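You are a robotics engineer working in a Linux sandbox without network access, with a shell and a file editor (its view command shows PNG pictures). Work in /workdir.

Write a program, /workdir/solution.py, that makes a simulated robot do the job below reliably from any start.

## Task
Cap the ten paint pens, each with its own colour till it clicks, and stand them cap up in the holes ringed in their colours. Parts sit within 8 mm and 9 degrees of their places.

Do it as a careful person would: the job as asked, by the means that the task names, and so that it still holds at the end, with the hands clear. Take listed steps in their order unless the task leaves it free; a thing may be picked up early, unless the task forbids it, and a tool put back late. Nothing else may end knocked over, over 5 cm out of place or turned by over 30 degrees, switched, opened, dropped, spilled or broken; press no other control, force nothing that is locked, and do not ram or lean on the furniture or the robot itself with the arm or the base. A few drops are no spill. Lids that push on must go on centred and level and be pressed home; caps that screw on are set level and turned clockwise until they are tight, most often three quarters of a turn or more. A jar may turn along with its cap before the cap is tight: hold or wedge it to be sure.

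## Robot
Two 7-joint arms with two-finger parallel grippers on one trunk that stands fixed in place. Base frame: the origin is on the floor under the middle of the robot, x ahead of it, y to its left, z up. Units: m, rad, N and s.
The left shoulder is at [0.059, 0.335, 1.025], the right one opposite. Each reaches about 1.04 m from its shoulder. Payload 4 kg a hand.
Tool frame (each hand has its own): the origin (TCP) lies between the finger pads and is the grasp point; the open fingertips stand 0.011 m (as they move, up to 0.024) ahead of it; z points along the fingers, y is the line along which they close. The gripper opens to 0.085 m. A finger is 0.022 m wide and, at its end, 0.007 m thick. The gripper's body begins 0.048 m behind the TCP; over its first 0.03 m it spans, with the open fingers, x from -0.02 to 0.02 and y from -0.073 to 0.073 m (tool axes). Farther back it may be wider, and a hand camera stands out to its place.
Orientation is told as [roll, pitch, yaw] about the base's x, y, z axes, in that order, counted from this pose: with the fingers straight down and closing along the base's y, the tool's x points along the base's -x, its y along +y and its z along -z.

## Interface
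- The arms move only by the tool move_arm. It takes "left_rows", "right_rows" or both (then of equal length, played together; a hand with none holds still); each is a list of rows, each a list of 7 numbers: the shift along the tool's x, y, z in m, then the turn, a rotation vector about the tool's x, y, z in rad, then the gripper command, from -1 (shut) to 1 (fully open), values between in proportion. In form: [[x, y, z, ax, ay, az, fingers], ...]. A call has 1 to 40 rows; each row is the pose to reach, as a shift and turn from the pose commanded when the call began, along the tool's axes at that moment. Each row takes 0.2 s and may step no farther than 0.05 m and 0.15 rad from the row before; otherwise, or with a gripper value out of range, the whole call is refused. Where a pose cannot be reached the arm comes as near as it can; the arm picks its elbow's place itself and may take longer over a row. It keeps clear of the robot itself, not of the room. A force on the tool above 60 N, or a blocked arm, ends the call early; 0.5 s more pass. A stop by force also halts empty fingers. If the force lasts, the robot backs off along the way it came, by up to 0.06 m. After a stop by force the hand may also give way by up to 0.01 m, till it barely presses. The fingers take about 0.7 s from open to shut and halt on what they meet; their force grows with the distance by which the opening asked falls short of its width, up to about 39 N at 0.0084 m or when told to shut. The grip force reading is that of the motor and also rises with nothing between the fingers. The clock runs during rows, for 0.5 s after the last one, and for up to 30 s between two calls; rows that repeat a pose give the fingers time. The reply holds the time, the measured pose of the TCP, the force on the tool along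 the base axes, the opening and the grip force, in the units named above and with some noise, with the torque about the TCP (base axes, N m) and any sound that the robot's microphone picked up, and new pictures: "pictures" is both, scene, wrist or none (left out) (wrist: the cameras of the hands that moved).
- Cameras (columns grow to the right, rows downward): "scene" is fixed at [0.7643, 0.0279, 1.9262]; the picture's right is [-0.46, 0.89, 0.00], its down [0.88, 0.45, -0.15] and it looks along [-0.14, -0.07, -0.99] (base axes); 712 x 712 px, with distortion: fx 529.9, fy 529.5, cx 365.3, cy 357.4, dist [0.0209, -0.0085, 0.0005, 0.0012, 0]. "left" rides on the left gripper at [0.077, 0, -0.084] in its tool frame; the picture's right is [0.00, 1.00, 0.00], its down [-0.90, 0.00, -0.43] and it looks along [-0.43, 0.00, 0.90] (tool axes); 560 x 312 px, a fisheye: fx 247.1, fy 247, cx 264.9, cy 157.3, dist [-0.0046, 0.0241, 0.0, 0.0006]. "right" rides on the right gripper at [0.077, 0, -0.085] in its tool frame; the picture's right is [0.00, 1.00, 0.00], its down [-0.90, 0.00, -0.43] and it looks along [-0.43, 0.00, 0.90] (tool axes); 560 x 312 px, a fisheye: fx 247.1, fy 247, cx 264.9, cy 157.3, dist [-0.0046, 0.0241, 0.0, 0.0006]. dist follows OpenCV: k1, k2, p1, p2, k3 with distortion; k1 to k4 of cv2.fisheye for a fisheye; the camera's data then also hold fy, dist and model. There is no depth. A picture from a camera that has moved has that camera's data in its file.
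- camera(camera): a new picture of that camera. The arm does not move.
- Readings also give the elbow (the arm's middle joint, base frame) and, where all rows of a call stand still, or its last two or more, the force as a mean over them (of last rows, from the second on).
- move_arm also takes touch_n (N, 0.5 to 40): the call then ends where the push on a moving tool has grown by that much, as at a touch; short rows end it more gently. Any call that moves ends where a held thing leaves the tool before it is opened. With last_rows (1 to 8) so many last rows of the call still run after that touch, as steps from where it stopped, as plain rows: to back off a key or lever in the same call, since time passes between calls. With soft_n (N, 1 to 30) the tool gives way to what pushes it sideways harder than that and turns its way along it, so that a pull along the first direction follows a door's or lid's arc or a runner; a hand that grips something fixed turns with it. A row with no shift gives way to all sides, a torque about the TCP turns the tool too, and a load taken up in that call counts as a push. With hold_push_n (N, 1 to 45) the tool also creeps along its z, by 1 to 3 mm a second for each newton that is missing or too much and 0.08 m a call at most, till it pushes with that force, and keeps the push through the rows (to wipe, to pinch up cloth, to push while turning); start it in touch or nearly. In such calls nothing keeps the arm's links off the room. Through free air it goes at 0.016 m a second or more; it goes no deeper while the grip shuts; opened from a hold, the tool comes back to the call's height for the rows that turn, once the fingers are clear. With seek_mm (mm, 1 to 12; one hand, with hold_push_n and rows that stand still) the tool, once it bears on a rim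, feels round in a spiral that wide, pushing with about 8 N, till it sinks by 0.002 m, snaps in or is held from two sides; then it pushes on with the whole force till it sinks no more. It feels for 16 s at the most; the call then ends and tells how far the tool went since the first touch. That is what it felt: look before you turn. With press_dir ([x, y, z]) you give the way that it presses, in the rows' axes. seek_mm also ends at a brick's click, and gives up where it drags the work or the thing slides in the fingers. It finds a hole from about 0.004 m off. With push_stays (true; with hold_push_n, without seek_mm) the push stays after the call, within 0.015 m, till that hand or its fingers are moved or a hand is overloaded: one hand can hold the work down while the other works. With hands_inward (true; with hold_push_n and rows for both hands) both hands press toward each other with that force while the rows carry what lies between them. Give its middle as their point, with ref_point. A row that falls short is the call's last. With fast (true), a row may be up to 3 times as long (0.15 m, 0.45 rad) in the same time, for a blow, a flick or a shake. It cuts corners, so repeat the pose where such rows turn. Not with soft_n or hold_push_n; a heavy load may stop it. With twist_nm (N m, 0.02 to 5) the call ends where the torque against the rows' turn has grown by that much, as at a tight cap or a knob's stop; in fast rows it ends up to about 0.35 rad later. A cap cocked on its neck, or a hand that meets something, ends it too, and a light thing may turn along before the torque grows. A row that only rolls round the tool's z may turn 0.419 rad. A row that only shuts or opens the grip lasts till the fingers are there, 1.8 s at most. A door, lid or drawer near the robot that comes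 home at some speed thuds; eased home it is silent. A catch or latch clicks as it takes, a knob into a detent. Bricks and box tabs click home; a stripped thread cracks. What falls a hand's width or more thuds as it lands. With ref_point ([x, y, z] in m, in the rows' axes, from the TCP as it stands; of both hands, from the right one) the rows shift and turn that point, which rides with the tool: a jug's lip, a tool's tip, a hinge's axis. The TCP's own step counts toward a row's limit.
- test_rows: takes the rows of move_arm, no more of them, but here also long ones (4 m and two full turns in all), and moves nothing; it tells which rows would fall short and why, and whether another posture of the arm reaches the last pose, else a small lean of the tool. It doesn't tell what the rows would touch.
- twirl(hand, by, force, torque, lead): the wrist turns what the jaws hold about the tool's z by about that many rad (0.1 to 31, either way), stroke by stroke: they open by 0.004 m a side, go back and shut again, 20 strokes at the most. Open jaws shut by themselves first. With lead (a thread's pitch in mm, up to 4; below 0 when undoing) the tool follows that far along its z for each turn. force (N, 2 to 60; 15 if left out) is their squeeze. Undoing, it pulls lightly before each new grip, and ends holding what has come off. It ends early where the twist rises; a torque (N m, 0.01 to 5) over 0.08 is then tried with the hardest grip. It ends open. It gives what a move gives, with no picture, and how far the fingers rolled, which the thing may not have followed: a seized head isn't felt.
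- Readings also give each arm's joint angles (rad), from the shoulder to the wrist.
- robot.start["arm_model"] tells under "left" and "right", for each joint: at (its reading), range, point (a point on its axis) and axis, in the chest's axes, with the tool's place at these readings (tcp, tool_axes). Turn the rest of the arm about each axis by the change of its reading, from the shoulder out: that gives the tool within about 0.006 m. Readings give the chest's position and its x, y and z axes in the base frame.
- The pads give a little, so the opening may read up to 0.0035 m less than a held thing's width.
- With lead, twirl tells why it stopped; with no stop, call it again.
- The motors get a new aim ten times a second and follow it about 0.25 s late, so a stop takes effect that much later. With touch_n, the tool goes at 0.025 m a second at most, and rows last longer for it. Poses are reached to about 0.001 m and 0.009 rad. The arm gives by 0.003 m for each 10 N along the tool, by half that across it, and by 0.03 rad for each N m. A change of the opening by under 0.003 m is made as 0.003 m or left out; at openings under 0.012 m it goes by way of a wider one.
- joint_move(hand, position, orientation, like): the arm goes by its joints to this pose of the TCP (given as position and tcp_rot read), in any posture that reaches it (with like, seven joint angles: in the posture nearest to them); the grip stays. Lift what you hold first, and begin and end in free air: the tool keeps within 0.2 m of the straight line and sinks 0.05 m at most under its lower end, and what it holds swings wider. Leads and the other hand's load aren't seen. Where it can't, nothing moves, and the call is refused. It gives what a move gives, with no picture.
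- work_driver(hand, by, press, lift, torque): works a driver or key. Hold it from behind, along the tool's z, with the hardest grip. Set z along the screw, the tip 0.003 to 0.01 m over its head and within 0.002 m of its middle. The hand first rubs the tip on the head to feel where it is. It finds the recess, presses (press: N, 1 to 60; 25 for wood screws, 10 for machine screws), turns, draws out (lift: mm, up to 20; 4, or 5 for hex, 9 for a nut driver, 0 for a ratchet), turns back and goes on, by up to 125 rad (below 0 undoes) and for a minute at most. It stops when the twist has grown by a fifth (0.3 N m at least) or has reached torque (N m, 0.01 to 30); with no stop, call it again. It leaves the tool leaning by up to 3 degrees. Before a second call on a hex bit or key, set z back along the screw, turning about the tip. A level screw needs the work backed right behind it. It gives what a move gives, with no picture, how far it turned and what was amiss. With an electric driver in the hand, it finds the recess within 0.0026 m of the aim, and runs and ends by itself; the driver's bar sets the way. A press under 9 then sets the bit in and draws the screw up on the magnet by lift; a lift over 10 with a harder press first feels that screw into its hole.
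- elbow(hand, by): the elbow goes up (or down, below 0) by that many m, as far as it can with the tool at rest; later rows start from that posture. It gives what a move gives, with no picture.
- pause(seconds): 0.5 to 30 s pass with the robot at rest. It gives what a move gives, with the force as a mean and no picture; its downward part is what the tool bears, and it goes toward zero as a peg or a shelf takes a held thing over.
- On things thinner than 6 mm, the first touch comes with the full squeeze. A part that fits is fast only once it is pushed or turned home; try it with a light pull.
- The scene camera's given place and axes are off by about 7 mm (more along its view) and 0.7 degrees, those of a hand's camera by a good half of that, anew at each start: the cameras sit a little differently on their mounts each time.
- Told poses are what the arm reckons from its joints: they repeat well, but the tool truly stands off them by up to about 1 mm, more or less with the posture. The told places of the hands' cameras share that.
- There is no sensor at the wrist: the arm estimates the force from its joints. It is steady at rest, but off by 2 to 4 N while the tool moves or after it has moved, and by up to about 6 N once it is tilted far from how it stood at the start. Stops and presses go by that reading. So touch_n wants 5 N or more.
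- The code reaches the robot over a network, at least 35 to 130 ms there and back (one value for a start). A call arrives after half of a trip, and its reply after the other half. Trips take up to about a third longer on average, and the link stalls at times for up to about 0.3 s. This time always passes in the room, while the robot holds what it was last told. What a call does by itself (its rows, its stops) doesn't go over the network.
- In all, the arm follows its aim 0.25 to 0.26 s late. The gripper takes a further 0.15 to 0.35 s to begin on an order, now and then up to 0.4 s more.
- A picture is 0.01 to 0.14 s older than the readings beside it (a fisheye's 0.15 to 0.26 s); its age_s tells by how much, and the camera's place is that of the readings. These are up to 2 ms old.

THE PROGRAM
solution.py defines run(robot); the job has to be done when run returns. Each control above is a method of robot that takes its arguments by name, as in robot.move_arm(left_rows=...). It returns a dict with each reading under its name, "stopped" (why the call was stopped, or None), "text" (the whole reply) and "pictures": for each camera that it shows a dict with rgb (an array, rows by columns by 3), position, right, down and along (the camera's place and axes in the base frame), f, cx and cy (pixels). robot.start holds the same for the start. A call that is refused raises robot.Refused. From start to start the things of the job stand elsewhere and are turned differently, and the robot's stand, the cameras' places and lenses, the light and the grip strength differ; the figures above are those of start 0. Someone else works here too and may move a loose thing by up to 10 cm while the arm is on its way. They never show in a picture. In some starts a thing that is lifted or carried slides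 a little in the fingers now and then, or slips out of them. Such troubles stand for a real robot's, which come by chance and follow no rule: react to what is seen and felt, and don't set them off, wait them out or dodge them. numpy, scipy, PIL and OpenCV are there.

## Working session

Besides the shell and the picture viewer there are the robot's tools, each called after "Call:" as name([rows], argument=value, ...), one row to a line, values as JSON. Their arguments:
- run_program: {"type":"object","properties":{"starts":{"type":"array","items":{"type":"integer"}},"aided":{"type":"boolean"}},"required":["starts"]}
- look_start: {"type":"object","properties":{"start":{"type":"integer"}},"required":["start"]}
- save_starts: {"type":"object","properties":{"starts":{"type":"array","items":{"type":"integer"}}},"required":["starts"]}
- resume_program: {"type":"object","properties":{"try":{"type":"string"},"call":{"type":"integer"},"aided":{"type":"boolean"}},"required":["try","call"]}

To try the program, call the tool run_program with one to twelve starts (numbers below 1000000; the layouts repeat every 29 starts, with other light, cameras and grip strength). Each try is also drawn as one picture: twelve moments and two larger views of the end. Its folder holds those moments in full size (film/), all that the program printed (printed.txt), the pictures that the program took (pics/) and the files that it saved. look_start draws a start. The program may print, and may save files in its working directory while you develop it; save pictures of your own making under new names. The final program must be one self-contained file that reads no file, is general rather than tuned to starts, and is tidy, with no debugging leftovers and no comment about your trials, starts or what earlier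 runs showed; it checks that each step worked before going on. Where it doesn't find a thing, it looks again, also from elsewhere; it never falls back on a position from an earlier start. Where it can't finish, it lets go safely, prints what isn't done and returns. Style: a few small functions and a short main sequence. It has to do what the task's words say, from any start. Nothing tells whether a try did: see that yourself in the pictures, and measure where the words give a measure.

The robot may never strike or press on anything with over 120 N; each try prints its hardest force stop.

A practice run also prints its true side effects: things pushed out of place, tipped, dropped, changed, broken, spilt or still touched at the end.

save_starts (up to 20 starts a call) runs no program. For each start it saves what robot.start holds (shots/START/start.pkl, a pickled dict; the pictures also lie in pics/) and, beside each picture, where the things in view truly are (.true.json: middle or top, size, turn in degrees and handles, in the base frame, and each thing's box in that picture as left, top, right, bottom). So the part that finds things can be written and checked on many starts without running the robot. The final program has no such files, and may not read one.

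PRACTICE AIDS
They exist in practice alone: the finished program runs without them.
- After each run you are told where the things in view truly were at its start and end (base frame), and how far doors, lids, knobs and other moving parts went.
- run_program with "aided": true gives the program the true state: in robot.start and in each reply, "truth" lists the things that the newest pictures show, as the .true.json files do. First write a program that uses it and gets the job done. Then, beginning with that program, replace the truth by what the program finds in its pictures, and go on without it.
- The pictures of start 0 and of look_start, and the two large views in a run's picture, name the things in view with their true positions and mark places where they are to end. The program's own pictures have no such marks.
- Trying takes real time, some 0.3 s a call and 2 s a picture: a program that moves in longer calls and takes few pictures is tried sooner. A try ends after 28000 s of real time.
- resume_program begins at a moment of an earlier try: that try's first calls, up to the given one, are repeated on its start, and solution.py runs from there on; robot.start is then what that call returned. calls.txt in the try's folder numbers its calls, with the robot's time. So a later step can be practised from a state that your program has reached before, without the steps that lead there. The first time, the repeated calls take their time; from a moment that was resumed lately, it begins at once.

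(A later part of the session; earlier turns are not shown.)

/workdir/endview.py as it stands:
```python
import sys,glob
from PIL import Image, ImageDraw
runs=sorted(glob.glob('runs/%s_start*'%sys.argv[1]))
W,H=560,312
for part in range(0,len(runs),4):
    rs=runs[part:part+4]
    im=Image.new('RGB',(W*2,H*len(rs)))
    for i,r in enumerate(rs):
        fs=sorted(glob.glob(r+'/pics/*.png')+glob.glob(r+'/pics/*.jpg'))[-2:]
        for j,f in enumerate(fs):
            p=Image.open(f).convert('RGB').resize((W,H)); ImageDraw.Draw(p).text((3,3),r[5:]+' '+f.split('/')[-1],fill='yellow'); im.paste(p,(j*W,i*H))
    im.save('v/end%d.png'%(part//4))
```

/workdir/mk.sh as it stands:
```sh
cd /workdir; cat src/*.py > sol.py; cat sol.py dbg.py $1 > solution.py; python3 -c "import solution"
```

Call:
run_program(starts=[124,125,126,127,128,129,130,131], aided=false)

```text
start 124: the program ran to its end; ended at 925 s after 613 calls; force stops 0; side effects: none; picture: runs/025_start124/film.png
truly, at the start (base frame, m): pen stand middle [0.628, -0.065, 0.781], turned 20.0 degrees; red paint pen middle [0.623, 0.255, 0.781], turned -90.0 degrees; orange paint pen middle [0.623, -0.221, 0.781], turned -90.0 degrees; yellow paint pen middle [0.623, 0.323, 0.781], turned -90.0 degrees; green paint pen middle [0.623, 0.187, 0.781], turned -90.0 degrees; teal paint pen middle [0.623, -0.289, 0.781], turned -90.0 degrees; blue paint pen middle [0.623, -0.255, 0.781], turned -90.0 degrees; purple paint pen middle [0.623, 0.289, 0.781], turned -90.0 degrees; pink paint pen middle [0.623, -0.187, 0.781], turned -90.0 degrees; brown paint pen middle [0.623, -0.323, 0.781], turned -90.0 degrees; black paint pen middle [0.623, 0.221, 0.781], turned -90.0 degrees;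 red pen cap middle [0.561, -0.363, 0.786], turned -90.0 degrees; orange pen cap middle [0.727, -0.319, 0.768], turned -4.0 degrees; yellow pen cap middle [0.609, 0.409, 0.774], turned 78.0 degrees; green pen cap middle [0.752, -0.189, 0.768], turned 178.0 degrees; teal pen cap middle [0.526, 0.353, 0.768], turned -1.0 degrees
truly, at the end (base frame, m): pen stand middle [0.628, -0.065, 0.781], turned 20.0 degrees; red paint pen middle [0.544, -0.07, 0.834], turned -154.0 degrees; orange paint pen middle [0.587, -0.056, 0.834], turned -88.0 degrees; yellow paint pen middle [0.631, -0.039, 0.834], turned -9.0 degrees; green paint pen middle [0.674, -0.023, 0.834], turned -132.0 degrees; teal paint pen middle [0.718, -0.009, 0.834], turned -33.0 degrees; blue paint pen middle [0.538, -0.123, 0.834], turned -29.0 degrees; purple paint pen middle [0.582, -0.105, 0.834], turned -104.0 degrees; pink paint pen middle [0.626, -0.092, 0.834], turned -13.0 degrees; brown paint pen middle [0.668, -0.076, 0.834], turned -154.0 degrees; black paint pen middle [0.713, -0.059, 0.834], turned -40.0 degrees; red pen cap middle [0.544, -0.07, 0.885], turned -61.0 degrees; orange pen cap middle [0.587, -0.056, 0.885], turned 169.0 degrees; yellow pen cap middle [0.631, -0.039, 0.885], turned 87.0 degrees; green pen cap middle [0.674, -0.023, 0.885], turned 139.0 degrees; teal pen cap middle [0.718, -0.009, 0.885], turned -156.0 degrees
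Setback: the purple cap did not click; it stopped -13 mm short
Setback: the purple cap did not click; it stopped 31 mm short
Setback: the purple cap did not click; it stopped 30 mm short
Setback: the purple cap did not click; it stopped -12 mm short
All ten pens are capped and stand in their holes.

start 125: the program ran to its end; ended at 918 s after 591 calls; force stops 0; side effects: none; picture: runs/025_start125/film.png
truly, at the start (base frame, m): pen stand middle [0.577, 0.053, 0.781], turned 24.0 degrees; red paint pen middle [0.586, 0.33, 0.781], turned -92.0 degrees; orange paint pen middle [0.573, -0.121, 0.781], turned -90.0 degrees; yellow paint pen middle [0.588, 0.398, 0.781], turned -92.0 degrees; green paint pen middle [0.584, 0.262, 0.781], turned -92.0 degrees; teal paint pen middle [0.573, -0.189, 0.781], turned -90.0 degrees; blue paint pen middle [0.573, -0.155, 0.781], turned -90.0 degrees; purple paint pen middle [0.587, 0.364, 0.781], turned -92.0 degrees; pink paint pen middle [0.573, -0.087, 0.781], turned -90.0 degrees; brown paint pen middle [0.573, -0.223, 0.781], turned -90.0 degrees; black paint pen middle [0.585, 0.296, 0.781], turned -92.0 degrees; red pen cap middle [0.471, -0.216, 0.768], turned 171.0 degrees; orange pen cap middle [0.606, -0.335, 0.768], turned 90.0 degrees; yellow pen cap middle [0.59, 0.476, 0.774], turned 51.0 degrees; green pen cap middle [0.474, -0.084, 0.768], turned 174.0 degrees; teal pen cap middle [0.468, 0.397, 0.768], turned 170.0 degrees
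truly, at the end (base frame, m): pen stand middle [0.577, 0.053, 0.781], turned 24.0 degrees; red paint pen middle [0.493, 0.042, 0.834], turned -78.0 degrees; orange paint pen middle [0.536, 0.061, 0.834], turned -81.0 degrees; yellow paint pen middle [0.579, 0.078, 0.834], turned -134.0 degrees; green paint pen middle [0.621, 0.098, 0.834], turned 6.0 degrees; teal paint pen middle [0.663, 0.115, 0.834], turned 22.0 degrees; blue paint pen middle [0.492, -0.009, 0.834], turned 27.0 degrees; purple paint pen middle [0.535, 0.009, 0.834], turned -163.0 degrees; pink paint pen middle [0.577, 0.027, 0.834], turned 16.0 degrees; brown paint pen middle [0.619, 0.045, 0.834], turned -136.0 degrees; black paint pen middle [0.659, 0.065, 0.834], turned -24.0 degrees; red pen cap middle [0.493, 0.042, 0.885], turned 3.0 degrees; orange pen cap middle [0.536, 0.061, 0.885], turned -6.0 degrees; yellow pen cap middle [0.579, 0.078, 0.885], turned 103.0 degrees; green pen cap middle [0.621, 0.098, 0.885], turned 116.0 degrees; teal pen cap middle [0.663, 0.115, 0.885], turned 115.0 degrees
Setback: the pink cap was missed
Setback: the purple cap slipped from the right hand
All ten pens are capped and stand in their holes.

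start 126: the program ran to its end; ended at 782 s after 559 calls; force stops 0; side effects: none; picture: runs/025_start126/film.png
truly, at the start (base frame, m): pen stand middle [0.785, 0.046, 0.781], turned -94.0 degrees; red paint pen middle [0.723, 0.305, 0.781], turned -90.0 degrees; orange paint pen middle [0.742, -0.174, 0.781], turned -85.0 degrees; yellow paint pen middle [0.723, 0.373, 0.781], turned -90.0 degrees; green paint pen middle [0.723, 0.237, 0.781], turned -90.0 degrees; teal paint pen middle [0.747, -0.242, 0.781], turned -85.0 degrees; blue paint pen middle [0.744, -0.208, 0.781], turned -85.0 degrees; purple paint pen middle [0.723, 0.339, 0.781], turned -90.0 degrees; pink paint pen middle [0.739, -0.141, 0.781], turned -85.0 degrees; brown paint pen middle [0.75, -0.276, 0.781], turned -85.0 degrees; black paint pen middle [0.723, 0.271, 0.781], turned -90.0 degrees; red pen cap middle [0.65, -0.287, 0.768], turned 6.0 degrees; orange pen cap middle [0.803, -0.315, 0.774], turned 33.0 degrees; yellow pen cap middle [0.602, 0.338, 0.768], turned -176.0 degrees; green pen cap middle [0.626, -0.382, 0.768], turned 176.0 degrees; teal pen cap middle [0.626, 0.51, 0.768], turned 33.0 degrees
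truly, at the end (base frame, m): pen stand middle [0.785, 0.046, 0.781], turned -94.0 degrees; red paint pen middle [0.813, 0.124, 0.834], turned -157.0 degrees; orange paint pen middle [0.811, 0.078, 0.834], turned -137.0 degrees; yellow paint pen middle [0.808, 0.033, 0.834], turned -147.0 degrees; green paint pen middle [0.805, -0.013, 0.834], turned -154.0 degrees; teal paint pen middle [0.801, -0.059, 0.834], turned -12.0 degrees; blue paint pen middle [0.769, 0.15, 0.834], turned -30.0 degrees; purple paint pen middle [0.765, 0.104, 0.834], turned -176.0 degrees; pink paint pen middle [0.763, 0.059, 0.834], turned 4.0 degrees; brown paint pen middle [0.76, 0.012, 0.834], turned -42.0 degrees; black paint pen middle [0.756, -0.032, 0.834], turned -41.0 degrees; red pen cap middle [0.813, 0.124, 0.885], turned 148.0 degrees; orange pen cap middle [0.811, 0.078, 0.885], turned 113.0 degrees; yellow pen cap middle [0.808, 0.033, 0.885], turned -99.0 degrees; green pen cap middle [0.805, -0.013, 0.885], turned 93.0 degrees; teal pen cap middle [0.801, -0.059, 0.885], turned 66.0 degrees
All ten pens are capped and stand in their holes.

start 127: the program ran to its end; ended at 840 s after 556 calls; force stops 0; side effects: none; picture: runs/025_start127/film.png
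truly, at the start (base frame, m): pen stand middle [0.649, 0.157, 0.782], turned 162.0 degrees; red paint pen middle [0.623, 0.355, 0.781], turned -90.0 degrees; orange paint pen middle [0.608, -0.123, 0.781], turned -78.0 degrees; yellow paint pen middle [0.623, 0.423, 0.781], turned -90.0 degrees; green paint pen middle [0.623, 0.287, 0.781], turned -90.0 degrees; teal paint pen middle [0.622, -0.19, 0.781], turned -78.0 degrees; blue paint pen middle [0.615, -0.156, 0.781], turned -78.0 degrees; purple paint pen middle [0.623, 0.389, 0.781], turned -90.0 degrees; pink paint pen middle [0.601, -0.09, 0.781], turned -78.0 degrees; brown paint pen middle [0.629, -0.223, 0.781], turned -78.0 degrees; black paint pen middle [0.623, 0.321, 0.781], turned -90.0 degrees; red pen cap middle [0.572, -0.314, 0.774], turned 17.0 degrees; orange pen cap middle [0.678, -0.29, 0.786], turned -78.0 degrees; yellow pen cap middle [0.743, 0.447, 0.768], turned 163.0 degrees; green pen cap middle [0.605, -0.432, 0.768], turned 10.0 degrees; teal pen cap middle [0.561, 0.504, 0.774], turned -104.0 degrees
truly, at the end (base frame, m): pen stand middle [0.649, 0.157, 0.783], turned 162.0 degrees; red paint pen middle [0.718, 0.109, 0.836], turned -141.0 degrees; orange paint pen middle [0.674, 0.124, 0.836], turned -109.0 degrees; yellow paint pen middle [0.63, 0.137, 0.835], turned 169.0 degrees; green paint pen middle [0.587, 0.152, 0.835], turned -133.0 degrees; teal paint pen middle [0.543, 0.167, 0.834], turned -2.0 degrees; blue paint pen middle [0.753, 0.146, 0.837], turned 16.0 degrees; purple paint pen middle [0.709, 0.161, 0.836], turned -151.0 degrees; pink paint pen middle [0.666, 0.174, 0.836], turned 23.0 degrees; brown paint pen middle [0.622, 0.188, 0.835], turned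 -88.0 degrees; black paint pen middle [0.578, 0.204, 0.835], turned 37.0 degrees; red pen cap middle [0.717, 0.109, 0.887], turned 149.0 degrees; orange pen cap middle [0.674, 0.124, 0.887], turned -15.0 degrees; yellow pen cap middle [0.63, 0.137, 0.886], turned -87.0 degrees; green pen cap middle [0.586, 0.152, 0.885], turned 153.0 degrees; teal pen cap middle [0.542, 0.167, 0.885], turned -96.0 degrees
Setback: the yellow cap was missed
All ten pens are capped and stand in their holes.

start 128: the program ran to its end; ended at 1079 s after 751 calls; force stops 0; side effects: none; picture: runs/025_start128/film.png
truly, at the start (base frame, m): pen stand middle [0.655, 0.076, 0.783], turned -175.0 degrees; red paint pen middle [0.623, 0.285, 0.781], turned -90.0 degrees; orange paint pen middle [0.623, -0.171, 0.781], turned -90.0 degrees; yellow paint pen middle [0.623, 0.353, 0.781], turned -90.0 degrees; green paint pen middle [0.623, 0.217, 0.781], turned -90.0 degrees; teal paint pen middle [0.623, -0.239, 0.781], turned -90.0 degrees; blue paint pen middle [0.623, -0.205, 0.781], turned -90.0 degrees; purple paint pen middle [0.623, 0.319, 0.781], turned -90.0 degrees; pink paint pen middle [0.623, -0.137, 0.781], turned -90.0 degrees; brown paint pen middle [0.623, -0.273, 0.781], turned -90.0 degrees; black paint pen middle [0.623, 0.251, 0.781], turned -90.0 degrees; red pen cap middle [0.577, -0.399, 0.768], turned -100.0 degrees; orange pen cap middle [0.724, -0.271, 0.768], turned -179.0 degrees; yellow pen cap middle [0.635, 0.485, 0.768], turned 117.0 degrees; green pen cap middle [0.625, -0.313, 0.786], turned -90.0 degrees; teal pen cap middle [0.561, 0.393, 0.786], turned -90.0 degrees
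truly, at the end (base frame, m): pen stand middle [0.655, 0.076, 0.783], turned -175.0 degrees; red paint pen middle [0.737, 0.059, 0.837], turned -139.0 degrees; orange paint pen middle [0.692, 0.055, 0.836], turned -135.0 degrees; yellow paint pen middle [0.646, 0.052, 0.835], turned 173.0 degrees; green paint pen middle [0.6, 0.048, 0.835], turned -127.0 degrees; teal paint pen middle [0.553, 0.045, 0.834], turned -67.0 degrees; blue paint pen middle [0.756, 0.107, 0.837], turned -38.0 degrees; purple paint pen middle [0.71, 0.104, 0.836], turned -49.0 degrees; pink paint pen middle [0.664, 0.099, 0.836], turned -56.0 degrees; brown paint pen middle [0.618, 0.096, 0.835], turned -103.0 degrees; black paint pen middle [0.572, 0.092, 0.834], turned -97.0 degrees; red pen cap middle [0.736, 0.059, 0.887], turned -83.0 degrees; orange pen cap middle [0.691, 0.055, 0.887], turned -25.0 degrees; yellow pen cap middle [0.645, 0.052, 0.886], turned 27.0 degrees; green pen cap middle [0.6, 0.048, 0.886], turned -35.0 degrees; teal pen cap middle [0.552, 0.045, 0.885], turned -146.0 degrees
Setback: the left hand cannot reach its goal
Setback: the left hand cannot reach its goal
Setback: the left hand cannot reach its goal
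Setback: the left hand cannot reach its goal
Setback: the purple cap did not click; it stopped -19 mm short
Setback: the purple cap did not click; it stopped -16 mm short
Setback: the left hand cannot reach its goal
Setback: the purple cap did not click; it stopped -24 mm short
Setback: the black cap was missed
All ten pens are capped and stand in their holes.

start 129: the program ran to its end; ended at 796 s after 540 calls; force stops 0; side effects: none; picture: runs/025_start129/film.png
truly, at the start (base frame, m): pen stand middle [0.627, 0.112, 0.781], turned -79.0 degrees; red paint pen middle [0.573, 0.355, 0.781], turned -90.0 degrees; orange paint pen middle [0.599, -0.131, 0.781], turned -97.0 degrees; yellow paint pen middle [0.573, 0.423, 0.781], turned -90.0 degrees; green paint pen middle [0.573, 0.287, 0.781], turned -90.0 degrees; teal paint pen middle [0.591, -0.199, 0.781], turned -97.0 degrees; blue paint pen middle [0.595, -0.165, 0.781], turned -97.0 degrees; purple paint pen middle [0.573, 0.389, 0.781], turned -90.0 degrees; pink paint pen middle [0.603, -0.098, 0.781], turned -97.0 degrees; brown paint pen middle [0.587, -0.233, 0.781], turned -97.0 degrees; black paint pen middle [0.573, 0.321, 0.781], turned -90.0 degrees; red pen cap middle [0.507, -0.261, 0.774], turned -7.0 degrees; orange pen cap middle [0.612, -0.312, 0.786], turned -97.0 degrees; yellow pen cap middle [0.468, 0.329, 0.768], turned -11.0 degrees; green pen cap middle [0.585, -0.272, 0.786], turned -97.0 degrees; teal pen cap middle [0.684, 0.289, 0.768], turned 144.0 degrees
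truly, at the end (base frame, m): pen stand middle [0.627, 0.112, 0.781], turned -79.0 degrees; red paint pen middle [0.635, 0.195, 0.834], turned -171.0 degrees; orange paint pen middle [0.644, 0.15, 0.834], turned -110.0 degrees; yellow paint pen middle [0.653, 0.106, 0.834], turned -102.0 degrees; green paint pen middle [0.661, 0.062, 0.834], turned -131.0 degrees; teal paint pen middle [0.671, 0.014, 0.834], turned 9.0 degrees; blue paint pen middle [0.585, 0.209, 0.834], turned -12.0 degrees; purple paint pen middle [0.594, 0.164, 0.834], turned -166.0 degrees; pink paint pen middle [0.603, 0.119, 0.834], turned 17.0 degrees; brown paint pen middle [0.612, 0.074, 0.834], turned -112.0 degrees; black paint pen middle [0.621, 0.029, 0.834], turned -5.0 degrees; red pen cap middle [0.635, 0.195, 0.885], turned 101.0 degrees; orange pen cap middle [0.644, 0.15, 0.885], turned -35.0 degrees; yellow pen cap middle [0.653, 0.106, 0.885], turned 111.0 degrees; green pen cap middle [0.661, 0.062, 0.885], turned -47.0 degrees; teal pen cap middle [0.671, 0.014, 0.885], turned 121.0 degrees
All ten pens are capped and stand in their holes.

start 130: the program ran to its end; ended at 821 s after 521 calls; force stops 0; side effects: none; picture: runs/025_start130/film.png
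truly, at the start (base frame, m): pen stand middle [0.692, 0.037, 0.781], turned -58.0 degrees; red paint pen middle [0.673, 0.305, 0.781], turned -90.0 degrees; orange paint pen middle [0.688, -0.19, 0.781], turned -92.0 degrees; yellow paint pen middle [0.673, 0.373, 0.781], turned -90.0 degrees; green paint pen middle [0.673, 0.237, 0.781], turned -90.0 degrees; teal paint pen middle [0.686, -0.258, 0.781], turned -92.0 degrees; blue paint pen middle [0.687, -0.224, 0.781], turned -92.0 degrees; purple paint pen middle [0.673, 0.339, 0.781], turned -90.0 degrees; pink paint pen middle [0.689, -0.156, 0.781], turned -92.0 degrees; brown paint pen middle [0.685, -0.292, 0.781], turned -92.0 degrees; black paint pen middle [0.673, 0.271, 0.781], turned -90.0 degrees; red pen cap middle [0.578, -0.23, 0.768], turned -4.0 degrees; orange pen cap middle [0.751, -0.372, 0.774], turned 40.0 degrees; yellow pen cap middle [0.637, 0.41, 0.774], turned 73.0 degrees; green pen cap middle [0.718, -0.333, 0.774], turned -15.0 degrees; teal pen cap middle [0.675, 0.449, 0.774], turned -7.0 degrees
truly, at the end (base frame, m): pen stand middle [0.692, 0.037, 0.781], turned -58.0 degrees; red paint pen middle [0.668, 0.117, 0.834], turned -162.0 degrees; orange paint pen middle [0.693, 0.078, 0.834], turned -131.0 degrees; yellow paint pen middle [0.718, 0.039, 0.834], turned -142.0 degrees; green paint pen middle [0.741, 0.001, 0.834], turned -150.0 degrees; teal paint pen middle [0.767, -0.038, 0.834], turned -41.0 degrees; blue paint pen middle [0.617, 0.111, 0.834], turned 25.0 degrees; purple paint pen middle [0.643, 0.074, 0.834], turned -151.0 degrees; pink paint pen middle [0.667, 0.034, 0.834], turned -27.0 degrees; brown paint pen middle [0.691, -0.006, 0.834], turned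 -106.0 degrees; black paint pen middle [0.716, -0.044, 0.834], turned -8.0 degrees; red pen cap middle [0.668, 0.117, 0.885], turned -74.0 degrees; orange pen cap middle [0.693, 0.078, 0.885], turned 127.0 degrees; yellow pen cap middle [0.718, 0.039, 0.885], turned 77.0 degrees; green pen cap middle [0.741, 0.001, 0.885], turned -60.0 degrees; teal pen cap middle [0.767, -0.038, 0.885], turned -147.0 degrees
All ten pens are capped and stand in their holes.

start 131: the program ran to its end; ended at 894 s after 565 calls; force stops 0; side effects: none; picture: runs/025_start131/film.png
truly, at the start (base frame, m): pen stand middle [0.706, 0.062, 0.783], turned 156.0 degrees; red paint pen middle [0.673, 0.305, 0.781], turned -90.0 degrees; orange paint pen middle [0.673, -0.171, 0.781], turned -90.0 degrees; yellow paint pen middle [0.673, 0.373, 0.781], turned -90.0 degrees; green paint pen middle [0.673, 0.237, 0.781], turned -90.0 degrees; teal paint pen middle [0.673, -0.239, 0.781], turned -90.0 degrees; blue paint pen middle [0.673, -0.205, 0.781], turned -90.0 degrees; purple paint pen middle [0.673, 0.339, 0.781], turned -90.0 degrees; pink paint pen middle [0.673, -0.137, 0.781], turned -90.0 degrees; brown paint pen middle [0.673, -0.273, 0.781], turned -90.0 degrees; black paint pen middle [0.673, 0.271, 0.781], turned -90.0 degrees; red pen cap middle [0.635, -0.359, 0.786], turned 118.0 degrees; orange pen cap middle [0.746, -0.342, 0.774], turned -25.0 degrees; yellow pen cap middle [0.568, 0.25, 0.768], turned 14.0 degrees; green pen cap middle [0.563, -0.314, 0.768], turned -138.0 degrees; teal pen cap middle [0.57, 0.294, 0.768], turned 179.0 degrees
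truly, at the end (base frame, m): pen stand middle [0.706, 0.062, 0.783], turned 156.0 degrees; red paint pen middle [0.771, 0.008, 0.836], turned -146.0 degrees; orange paint pen middle [0.728, 0.027, 0.836], turned -118.0 degrees; yellow paint pen middle [0.687, 0.045, 0.835], turned -106.0 degrees; green paint pen middle [0.644, 0.065, 0.835], turned -115.0 degrees; teal paint pen middle [0.602, 0.083, 0.834], turned 22.0 degrees; blue paint pen middle [0.809, 0.041, 0.837], turned -13.0 degrees; purple paint pen middle [0.767, 0.06, 0.836], turned -163.0 degrees; pink paint pen middle [0.724, 0.078, 0.836], turned -4.0 degrees; brown paint pen middle [0.684, 0.097, 0.835], turned -117.0 degrees; black paint pen middle [0.64, 0.116, 0.835], turned 17.0 degrees; red pen cap middle [0.77, 0.008, 0.887], turned 145.0 degrees; orange pen cap middle [0.727, 0.027, 0.887], turned -47.0 degrees; yellow pen cap middle [0.686, 0.045, 0.886], turned 55.0 degrees; green pen cap middle [0.643, 0.065, 0.885], turned -23.0 degrees; teal pen cap middle [0.601, 0.083, 0.885], turned 76.0 degrees
All ten pens are capped and stand in their holes.
```

```bash
cd /workdir; python3 endview.py 025; cat seq.py | head -40; cat cp.py; head -c 1500 runs/025_start124/calls.txt
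```

```text
import sys
for s in sys.argv[1:]:
    L=[l.split() for l in open(f'runs/{s}/calls.txt')]
    print(s,''.join({'camera':f' C{l[0]}','move_arm':'m','test_rows':'t','elbow':'e','joint_move':'J'}.get(l[3],'?') for l in L))
import sys,glob
from PIL import Image, ImageDraw
r=glob.glob('runs/%s'%sys.argv[1])[0]
cams=[int(l.split()[0]) for l in open(r+'/calls.txt') if l.split()[3]=='camera']
fs=[f for f in sorted(glob.glob(r+'/pics/*.png')) if '000_' not in f]
assert len(cams)==len(fs),(len(cams),len(fs))
want=[int(a) for a in sys.argv[2:]]
W,H=560,312
n=(len(want)+1)//2
im=Image.new('RGB',(W*2,H*n))
for i,c in enumerate(want):
    f=fs[cams.index(c)]
    p=Image.open(f).convert('RGB'); ImageDraw.Draw(p).text((3,3),'C%d %s'%(c,f.split('/')[-1]),fill='yellow'); im.paste(p,(i%2*W,i//2*H))
im.save('v/a.png')
1 2.2 s elbow
2 2.4 s test_rows
3 9.3 s move_arm
4 9.4 s camera
5 9.7 s camera
6 9.9 s test_rows
7 12.5 s move_arm
8 12.6 s camera
9 12.8 s camera
10 13.1 s test_rows
11 15.6 s move_arm
12 15.7 s camera
13 15.9 s camera
14 20.2 s test_rows
15 23.4 s move_arm
16 23.5 s camera
17 23.7 s camera
18 25.3 s elbow
19 25.4 s test_rows
20 29.2 s move_arm
21 29.3 s camera
22 29.4 s camera
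23 33.1 s elbow
24 35.5 s elbow
25 35.6 s test_rows
26 39.4 s move_arm
27 39.5 s camera
28 39.7 s camera
29 69.8 s test_rows
30 75.8 s move_arm
31 75.8 s camera
32 78.2 s move_arm
33 78.3 s camera
34 79.9 s move_arm
35 81.3 s move_arm
36 82.7 s move_arm
37 82.9 s test_rows
38 86.1 s move_arm
39 86.2 s camera
40 87.8 s move_arm
41 87.9 s camera
42 89.5 s move_arm
43 91.2 s move_arm
44 92.7 s move_arm
45 92.8 s test_rows
46 95.6 s move_arm
47 97.0 s move_arm
48 98.8 s move_arm
49 100.0 s move_arm
50 101.2 s move_arm
51 101.4 s test_rows
52 105.5 s move_arm
53 105.6 s camera
54 107.2 s move_arm
55 107.3 s camera
56 108.9 s move_arm
57 110.1 s move_arm
58 111.5 s move_arm
59 111.5 s camera
60 111.8 s test_rows
61 116.8 s move_arm
62 116.9 s camera
63 117.1 s camera
64 120.4 s move_arm
65 123.5 s move_arm
66 125.6 s move_arm
67 126.8 s move_arm
68 128.0 s move_arm
69 128.2 s test_rows
70 131.1 s move_arm
71 131.2 s camera
72 131.4 s camera
73 133.9 s move_arm
74 134.8 s move_arm
75 136.7 s move_arm
76 137.9 s move_arm
77 139.1 s move_arm
78 139.2 s test_rows
79 142.6 s move_arm
80 142.7 s camera
81 142.9 s
```

View /workdir/v/end0.png

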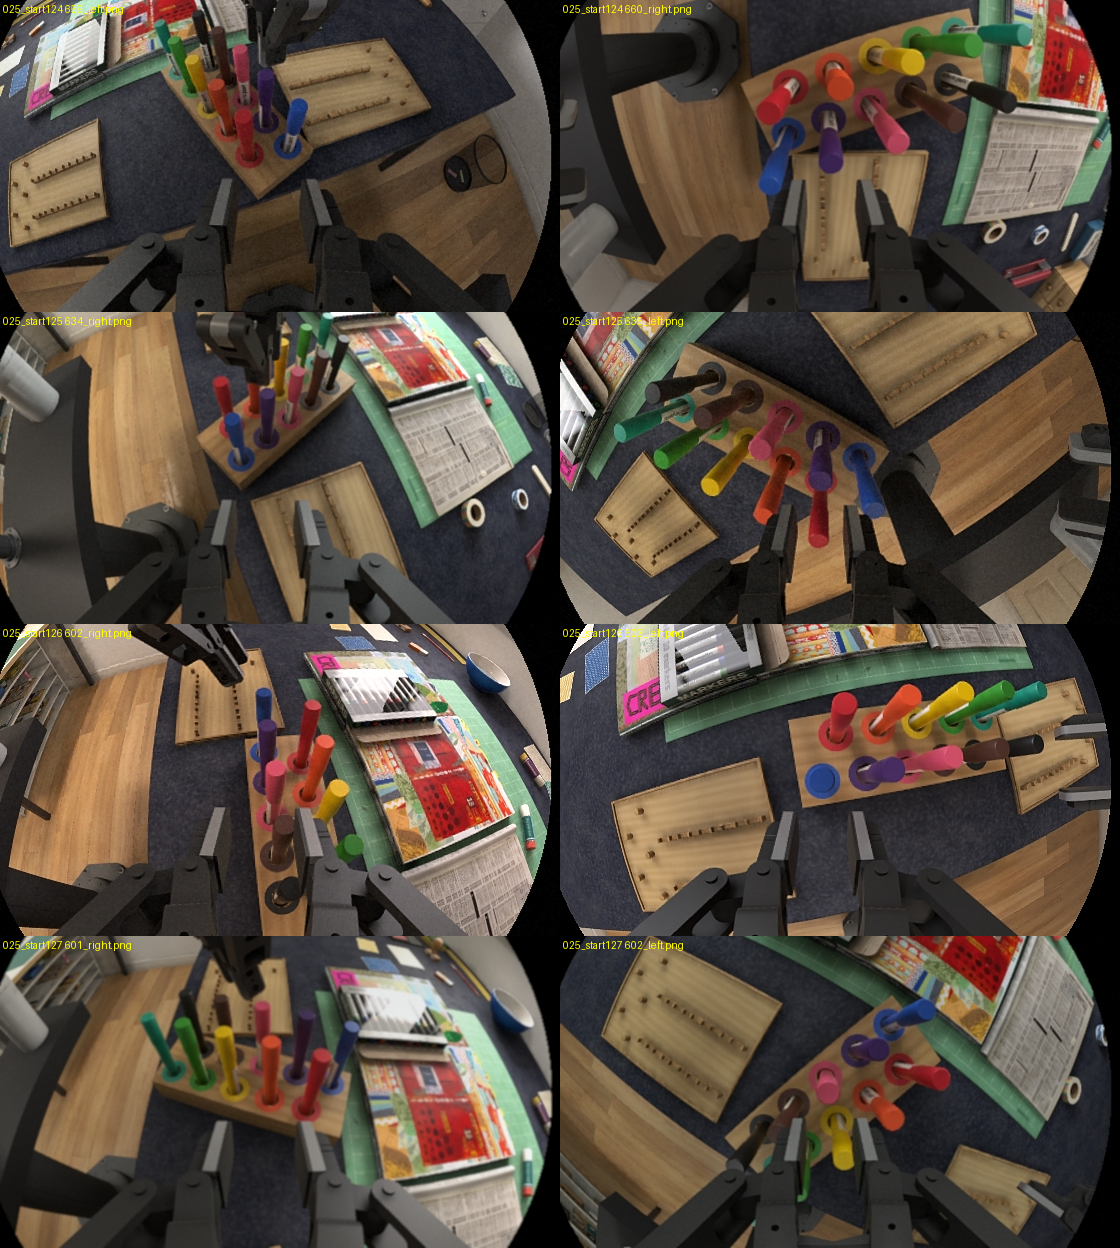

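View /workdir/v/end1.png

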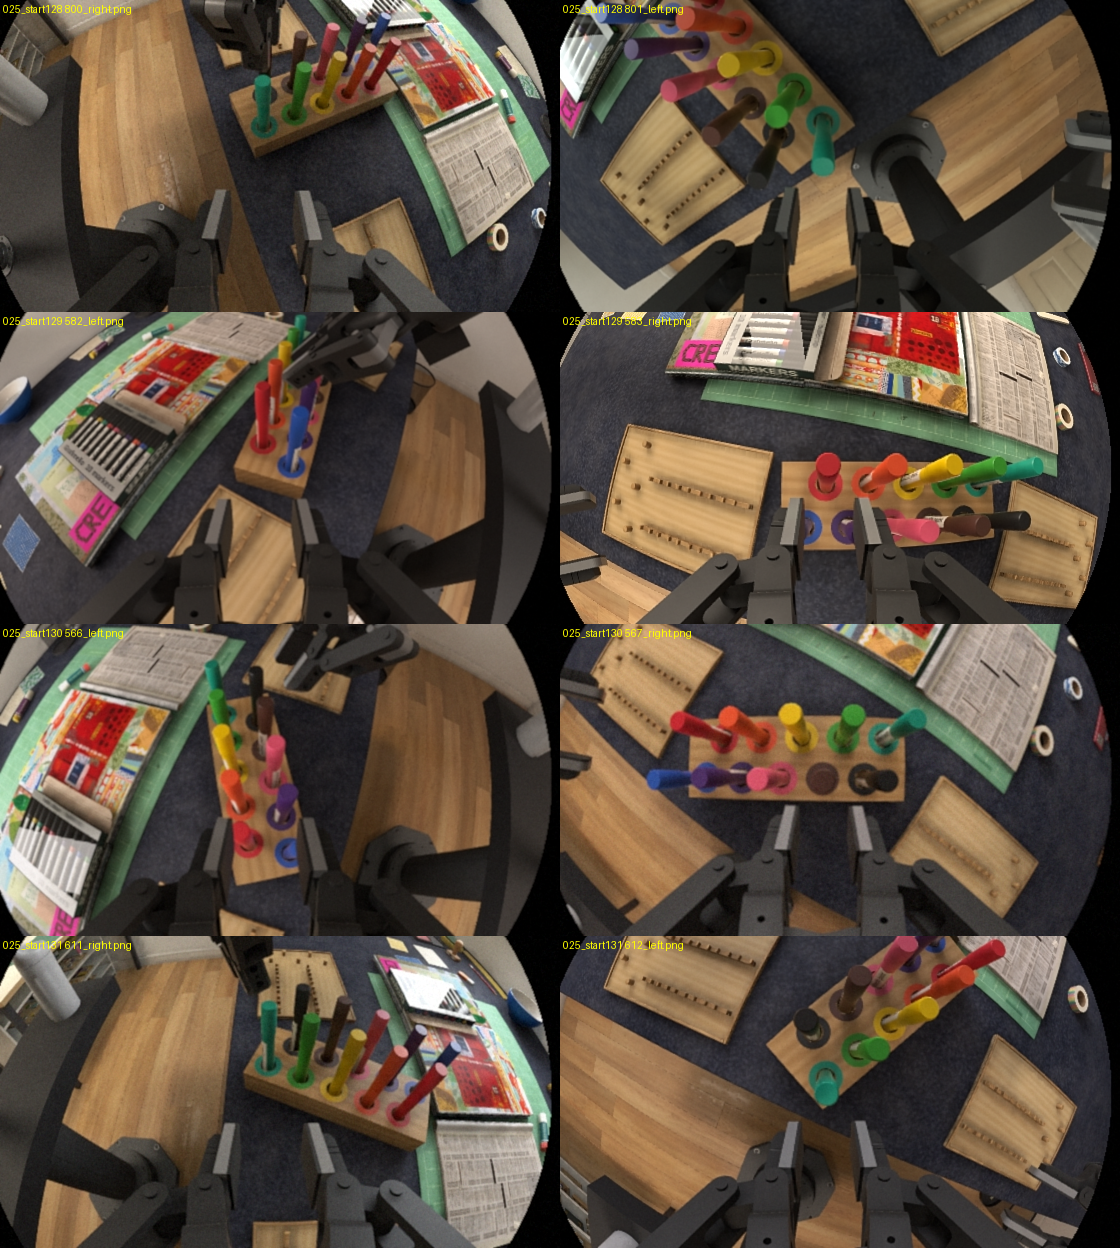

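```bash
cd /workdir; python3 seq.py 025_start124 025_start128
```

```text
025_start124 etm C4 C5tm C8 C9tm C12 C13tm C16 C17etm C21 C22eetm C27 C28tm C31m C33mmmtm C39m C41mmmtmmmmmtm C53m C55mmm C59tm C62 C63mmmmmtm C71 C72mmmmmtm C80 C81mmmm C86 C87tm C90m C92mmmtm C98m C100mmmtmmmmmtm C112m C114mmm C118tm C121 C122mmmmmtm C130 C131mmmmmtm C139 C140mmmm C145 C146tm C149m C151mmmtm C157m C159mmm C163tm C166 C167mmmmmtm C175 C176mmmmmtm C184 C185mmmm C190 C191tm C194m C196mmmetm C203m C205mmm C209tm C212 C213mmmmmtm C221 C222mmmmmtm C230 C231mmmm C236 C237tm C240m C242mmmetm C249m C251mmm C255tm C258 C259mmmmmtm C267 C268mmmmmtm C276 C277mmmm C282 C283tm C286m C288mmmtm C294m C296mmm C300tm C303 C304mmmmmmmmmtm C316 C317mmmmmtm C325 C326mmmm C331 C332tm C335m C337mmmtm C343m C345mmmtmmmmmtm C357m C359mmm C363tm C366 C367mmmmmtm C375 C376mmmmmtm C384 C385mmmm C390 C391tm C394m C396mmmtm C402m C404mmm C408tm C411 C412mmmmmmmmtm C423 C424mmmtm C430 C431mmmtm C437 C438mmmmmmmmtmmmmmtmmmmmtmtm C463m C465mmmtm C471m C473mmm C477tm C480 C481mmmmmtm C489 C490mmmmmtm C498 C499mmmm C504 C505etm C509m C511mmmtm C517m C519mmmtmmmmmtm C531m C533mmm C537tm C540 C541mmmmmtm C549 C550mmmmmtm C558 C559mmmm C564 C565tm C568m C570mmmtm C576m C578mmm C582tm C585 C586mmmmmtm C594 C595mmmmmtm C603 C604mmmm C609 C610etm
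025_start128 etm C4 C5etm C9 C10tm C13 C14etm C18 C19etm C23 C24etm C28 C29etm C33m C35mmmetm C42m C44mmm C48eetm C53 C54mmmmmetm C63 C64mmmmmtm C72 C73mmmm C78 C79etm C83m C85mmmtm C91m C93mmm C97etm C101 C102mmmmmeetm C112 C113mmmmmettttmJttttttttmJttttttttmJttttttttmJtttttm C162 C163mmmmmetmmmmmtmtm C180m C182mmmetm C189m C191mmm C195etm C199 C200mmmmmetm C209 C210mmmmmetm C219 C220mmmm C225 C226tm C229m C231mmmetm C238 C239mmmmmetm C248m C250mmm C254tm C257 C258mmmmmetm C267 C268mmmmmetm C277 C278mmmm C283 C284etm C288m C290mmmtm C296m C298mmm C302tm C305 C306mmmmmetm C315 C316mmmmmtm C324 C325mmmm C330 C331etm C335m C337mmmtttmJJtm C349m C351mmmttmmmmmtm C364m C366mmm C370tm C373 C374mmmmmmmmtm C385 C386mmmmmmmmtttmJJtttttm C407 C408mmmmmmmmtmmmmmtmmmmmtmtm C433m C435mmmtm C441m C443mmm C447tm C450 C451mmmmmetm C460 C461mmmmmetm C470 C471mmmm C476 C477tm C480m C482mmmtm C488m C490mmmtmmmmmtm C502m C504mmm C508tm C511 C512mmmmmtm C520 C521mmmmmtm C529 C530mmmm C535 C536tm C539m C541mmmtm C547m C549mmmtmmmmmtm C561m C563mmm C567tm C570 C571mmmmmtm C579 C580mmmmmtm C588 C589mmmm C594 C595tm C598m C600mmmtm C606m C608mtm C612 C613tm C616 C617tm C620 C621tm C624m C626mmmtmmmmmtm C638m C640mmm C644tm C647 C648mmmmmtm C656 C657mmmmmetm C666 C667mmmm C672 C673tm C676m C678mmmtm C684m C686mmm C690tm C693 C694mmmmmtm C702 C703mmmmmtm C711 C712mmmm C717 C718tm C721m C723mmmtm C729 C730mmmmmtm C738 C739mmmm C744 C745tm
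```

```bash
cd /workdir; python3 cp.py 025_start124 408 404 411 412 423 424 430 431 437 438; cp v/a.png v/b.png; python3 cp.py 025_start128 366 370 373 374 385 386 407 408 450 451
```

```text
(no output)
```

View /workdir/v/b.png

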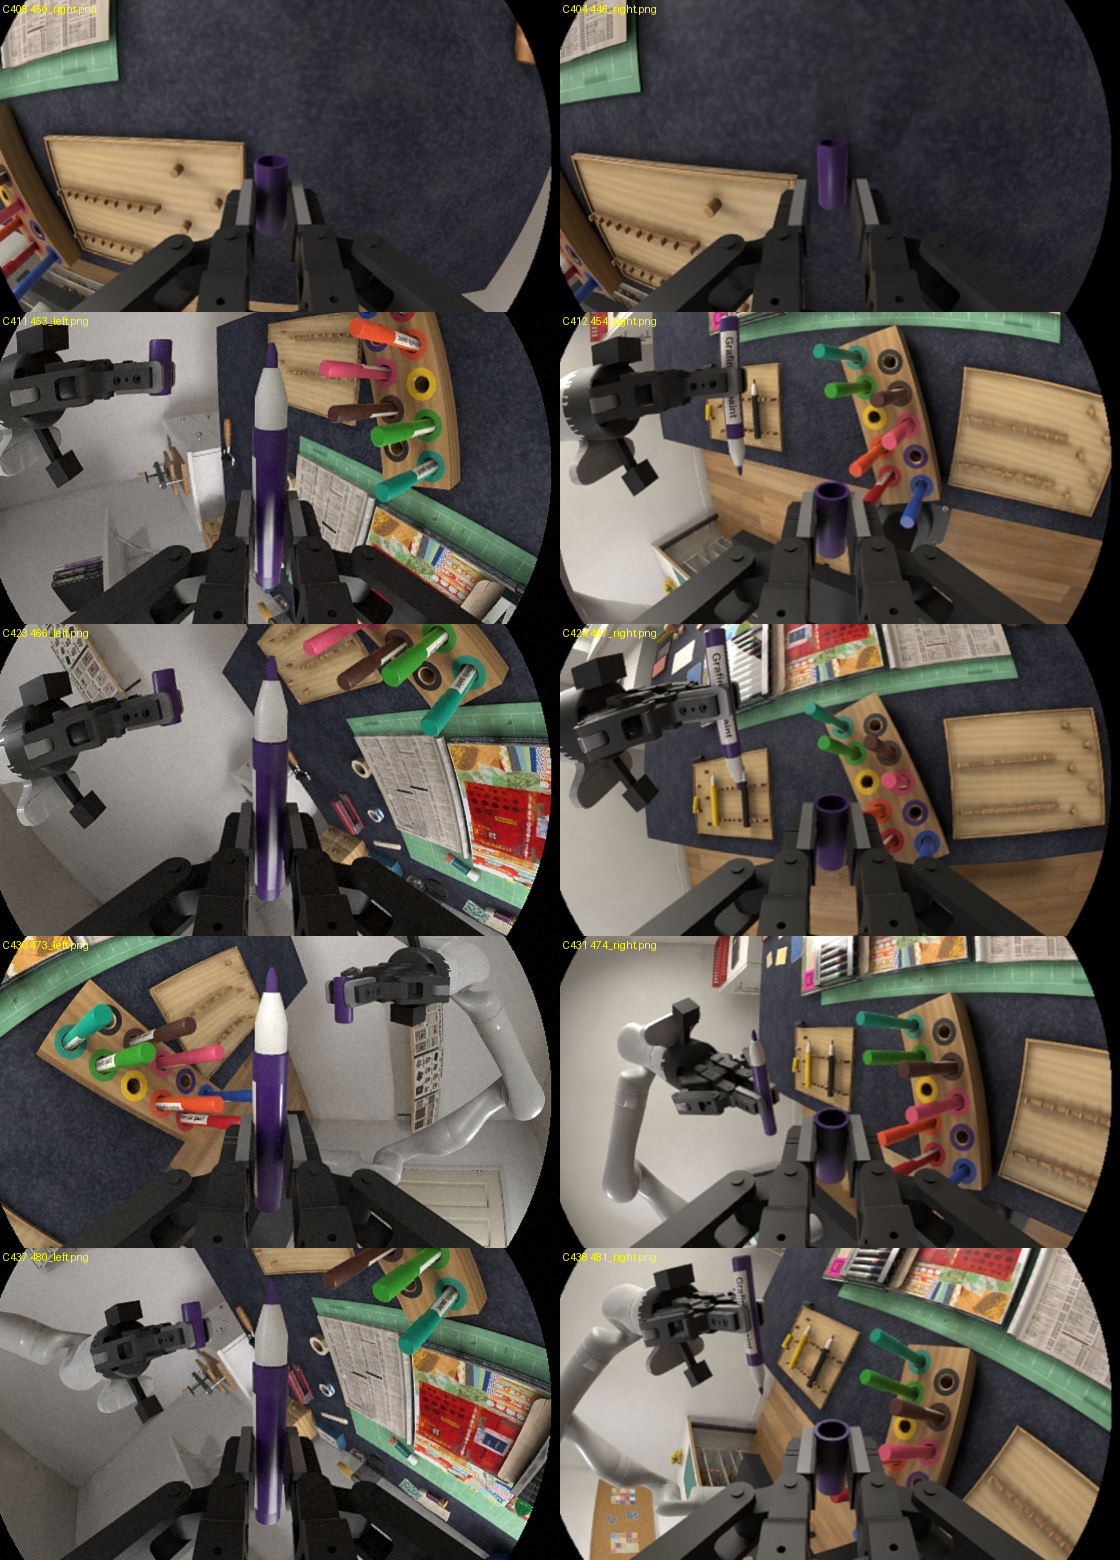

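View /workdir/v/a.png

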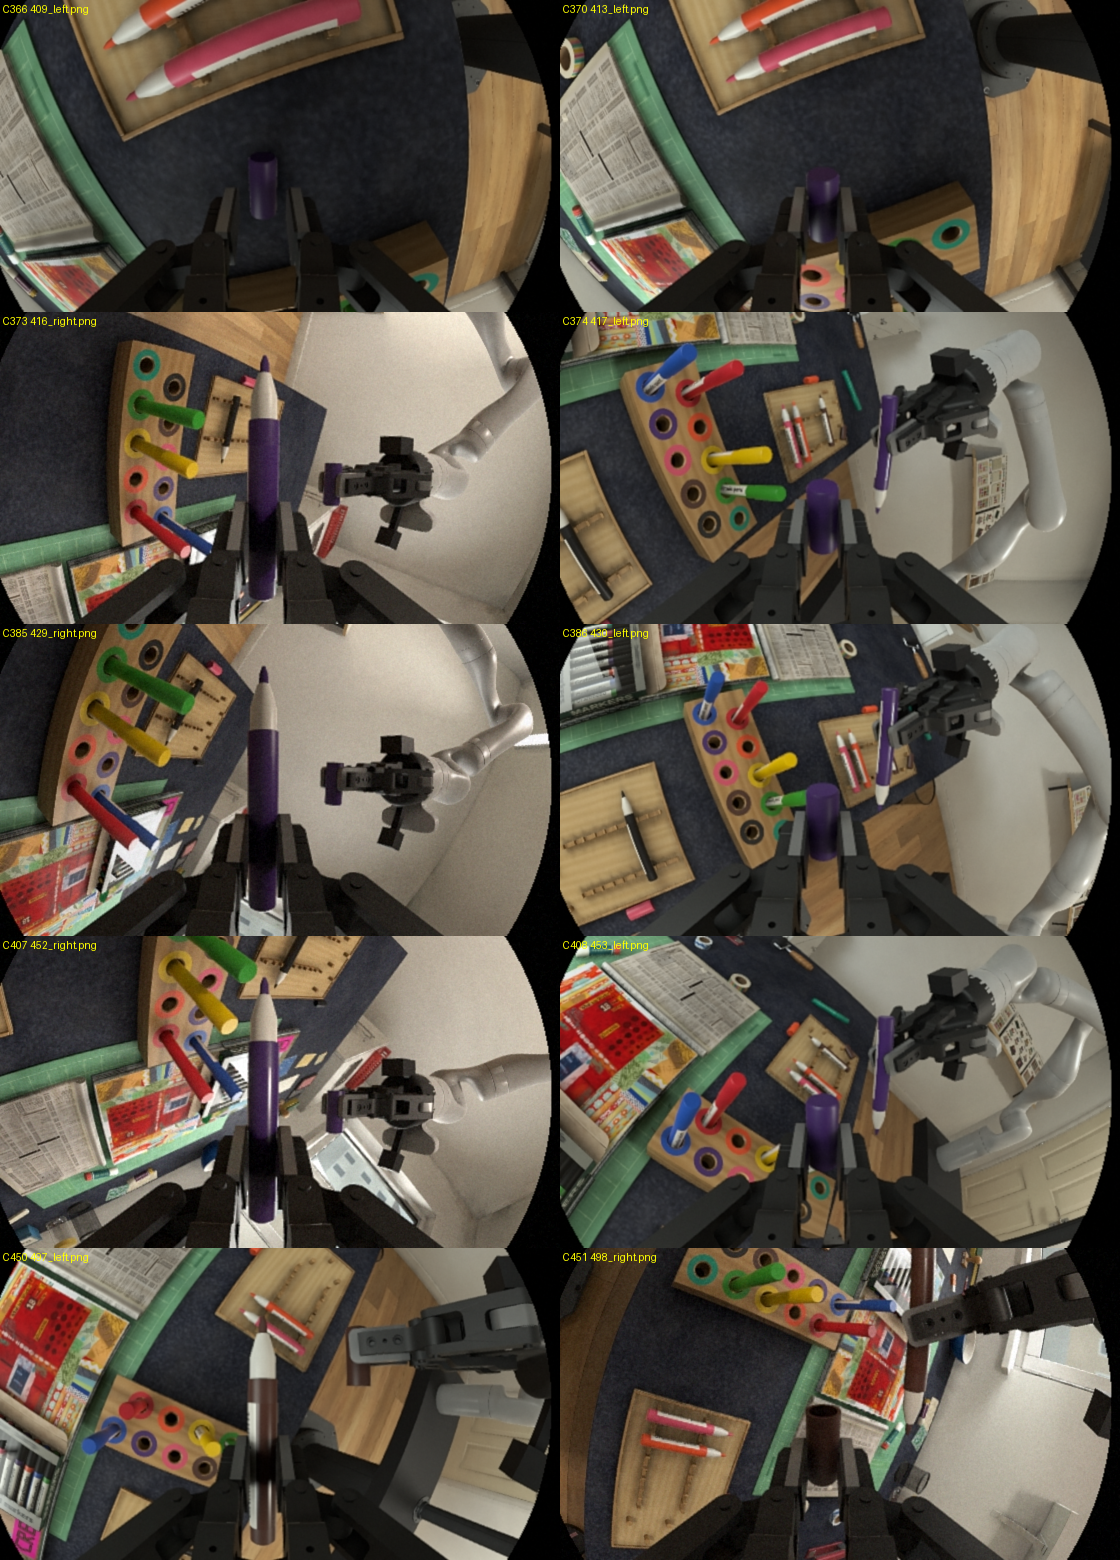

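```bash
cd /workdir; bash mk.sh; md5sum sol.py final_v8.py
```

```text
03324d4073a0a11f2d0bcdba4caa6d18  sol.py
03324d4073a0a11f2d0bcdba4caa6d18  final_v8.py
```

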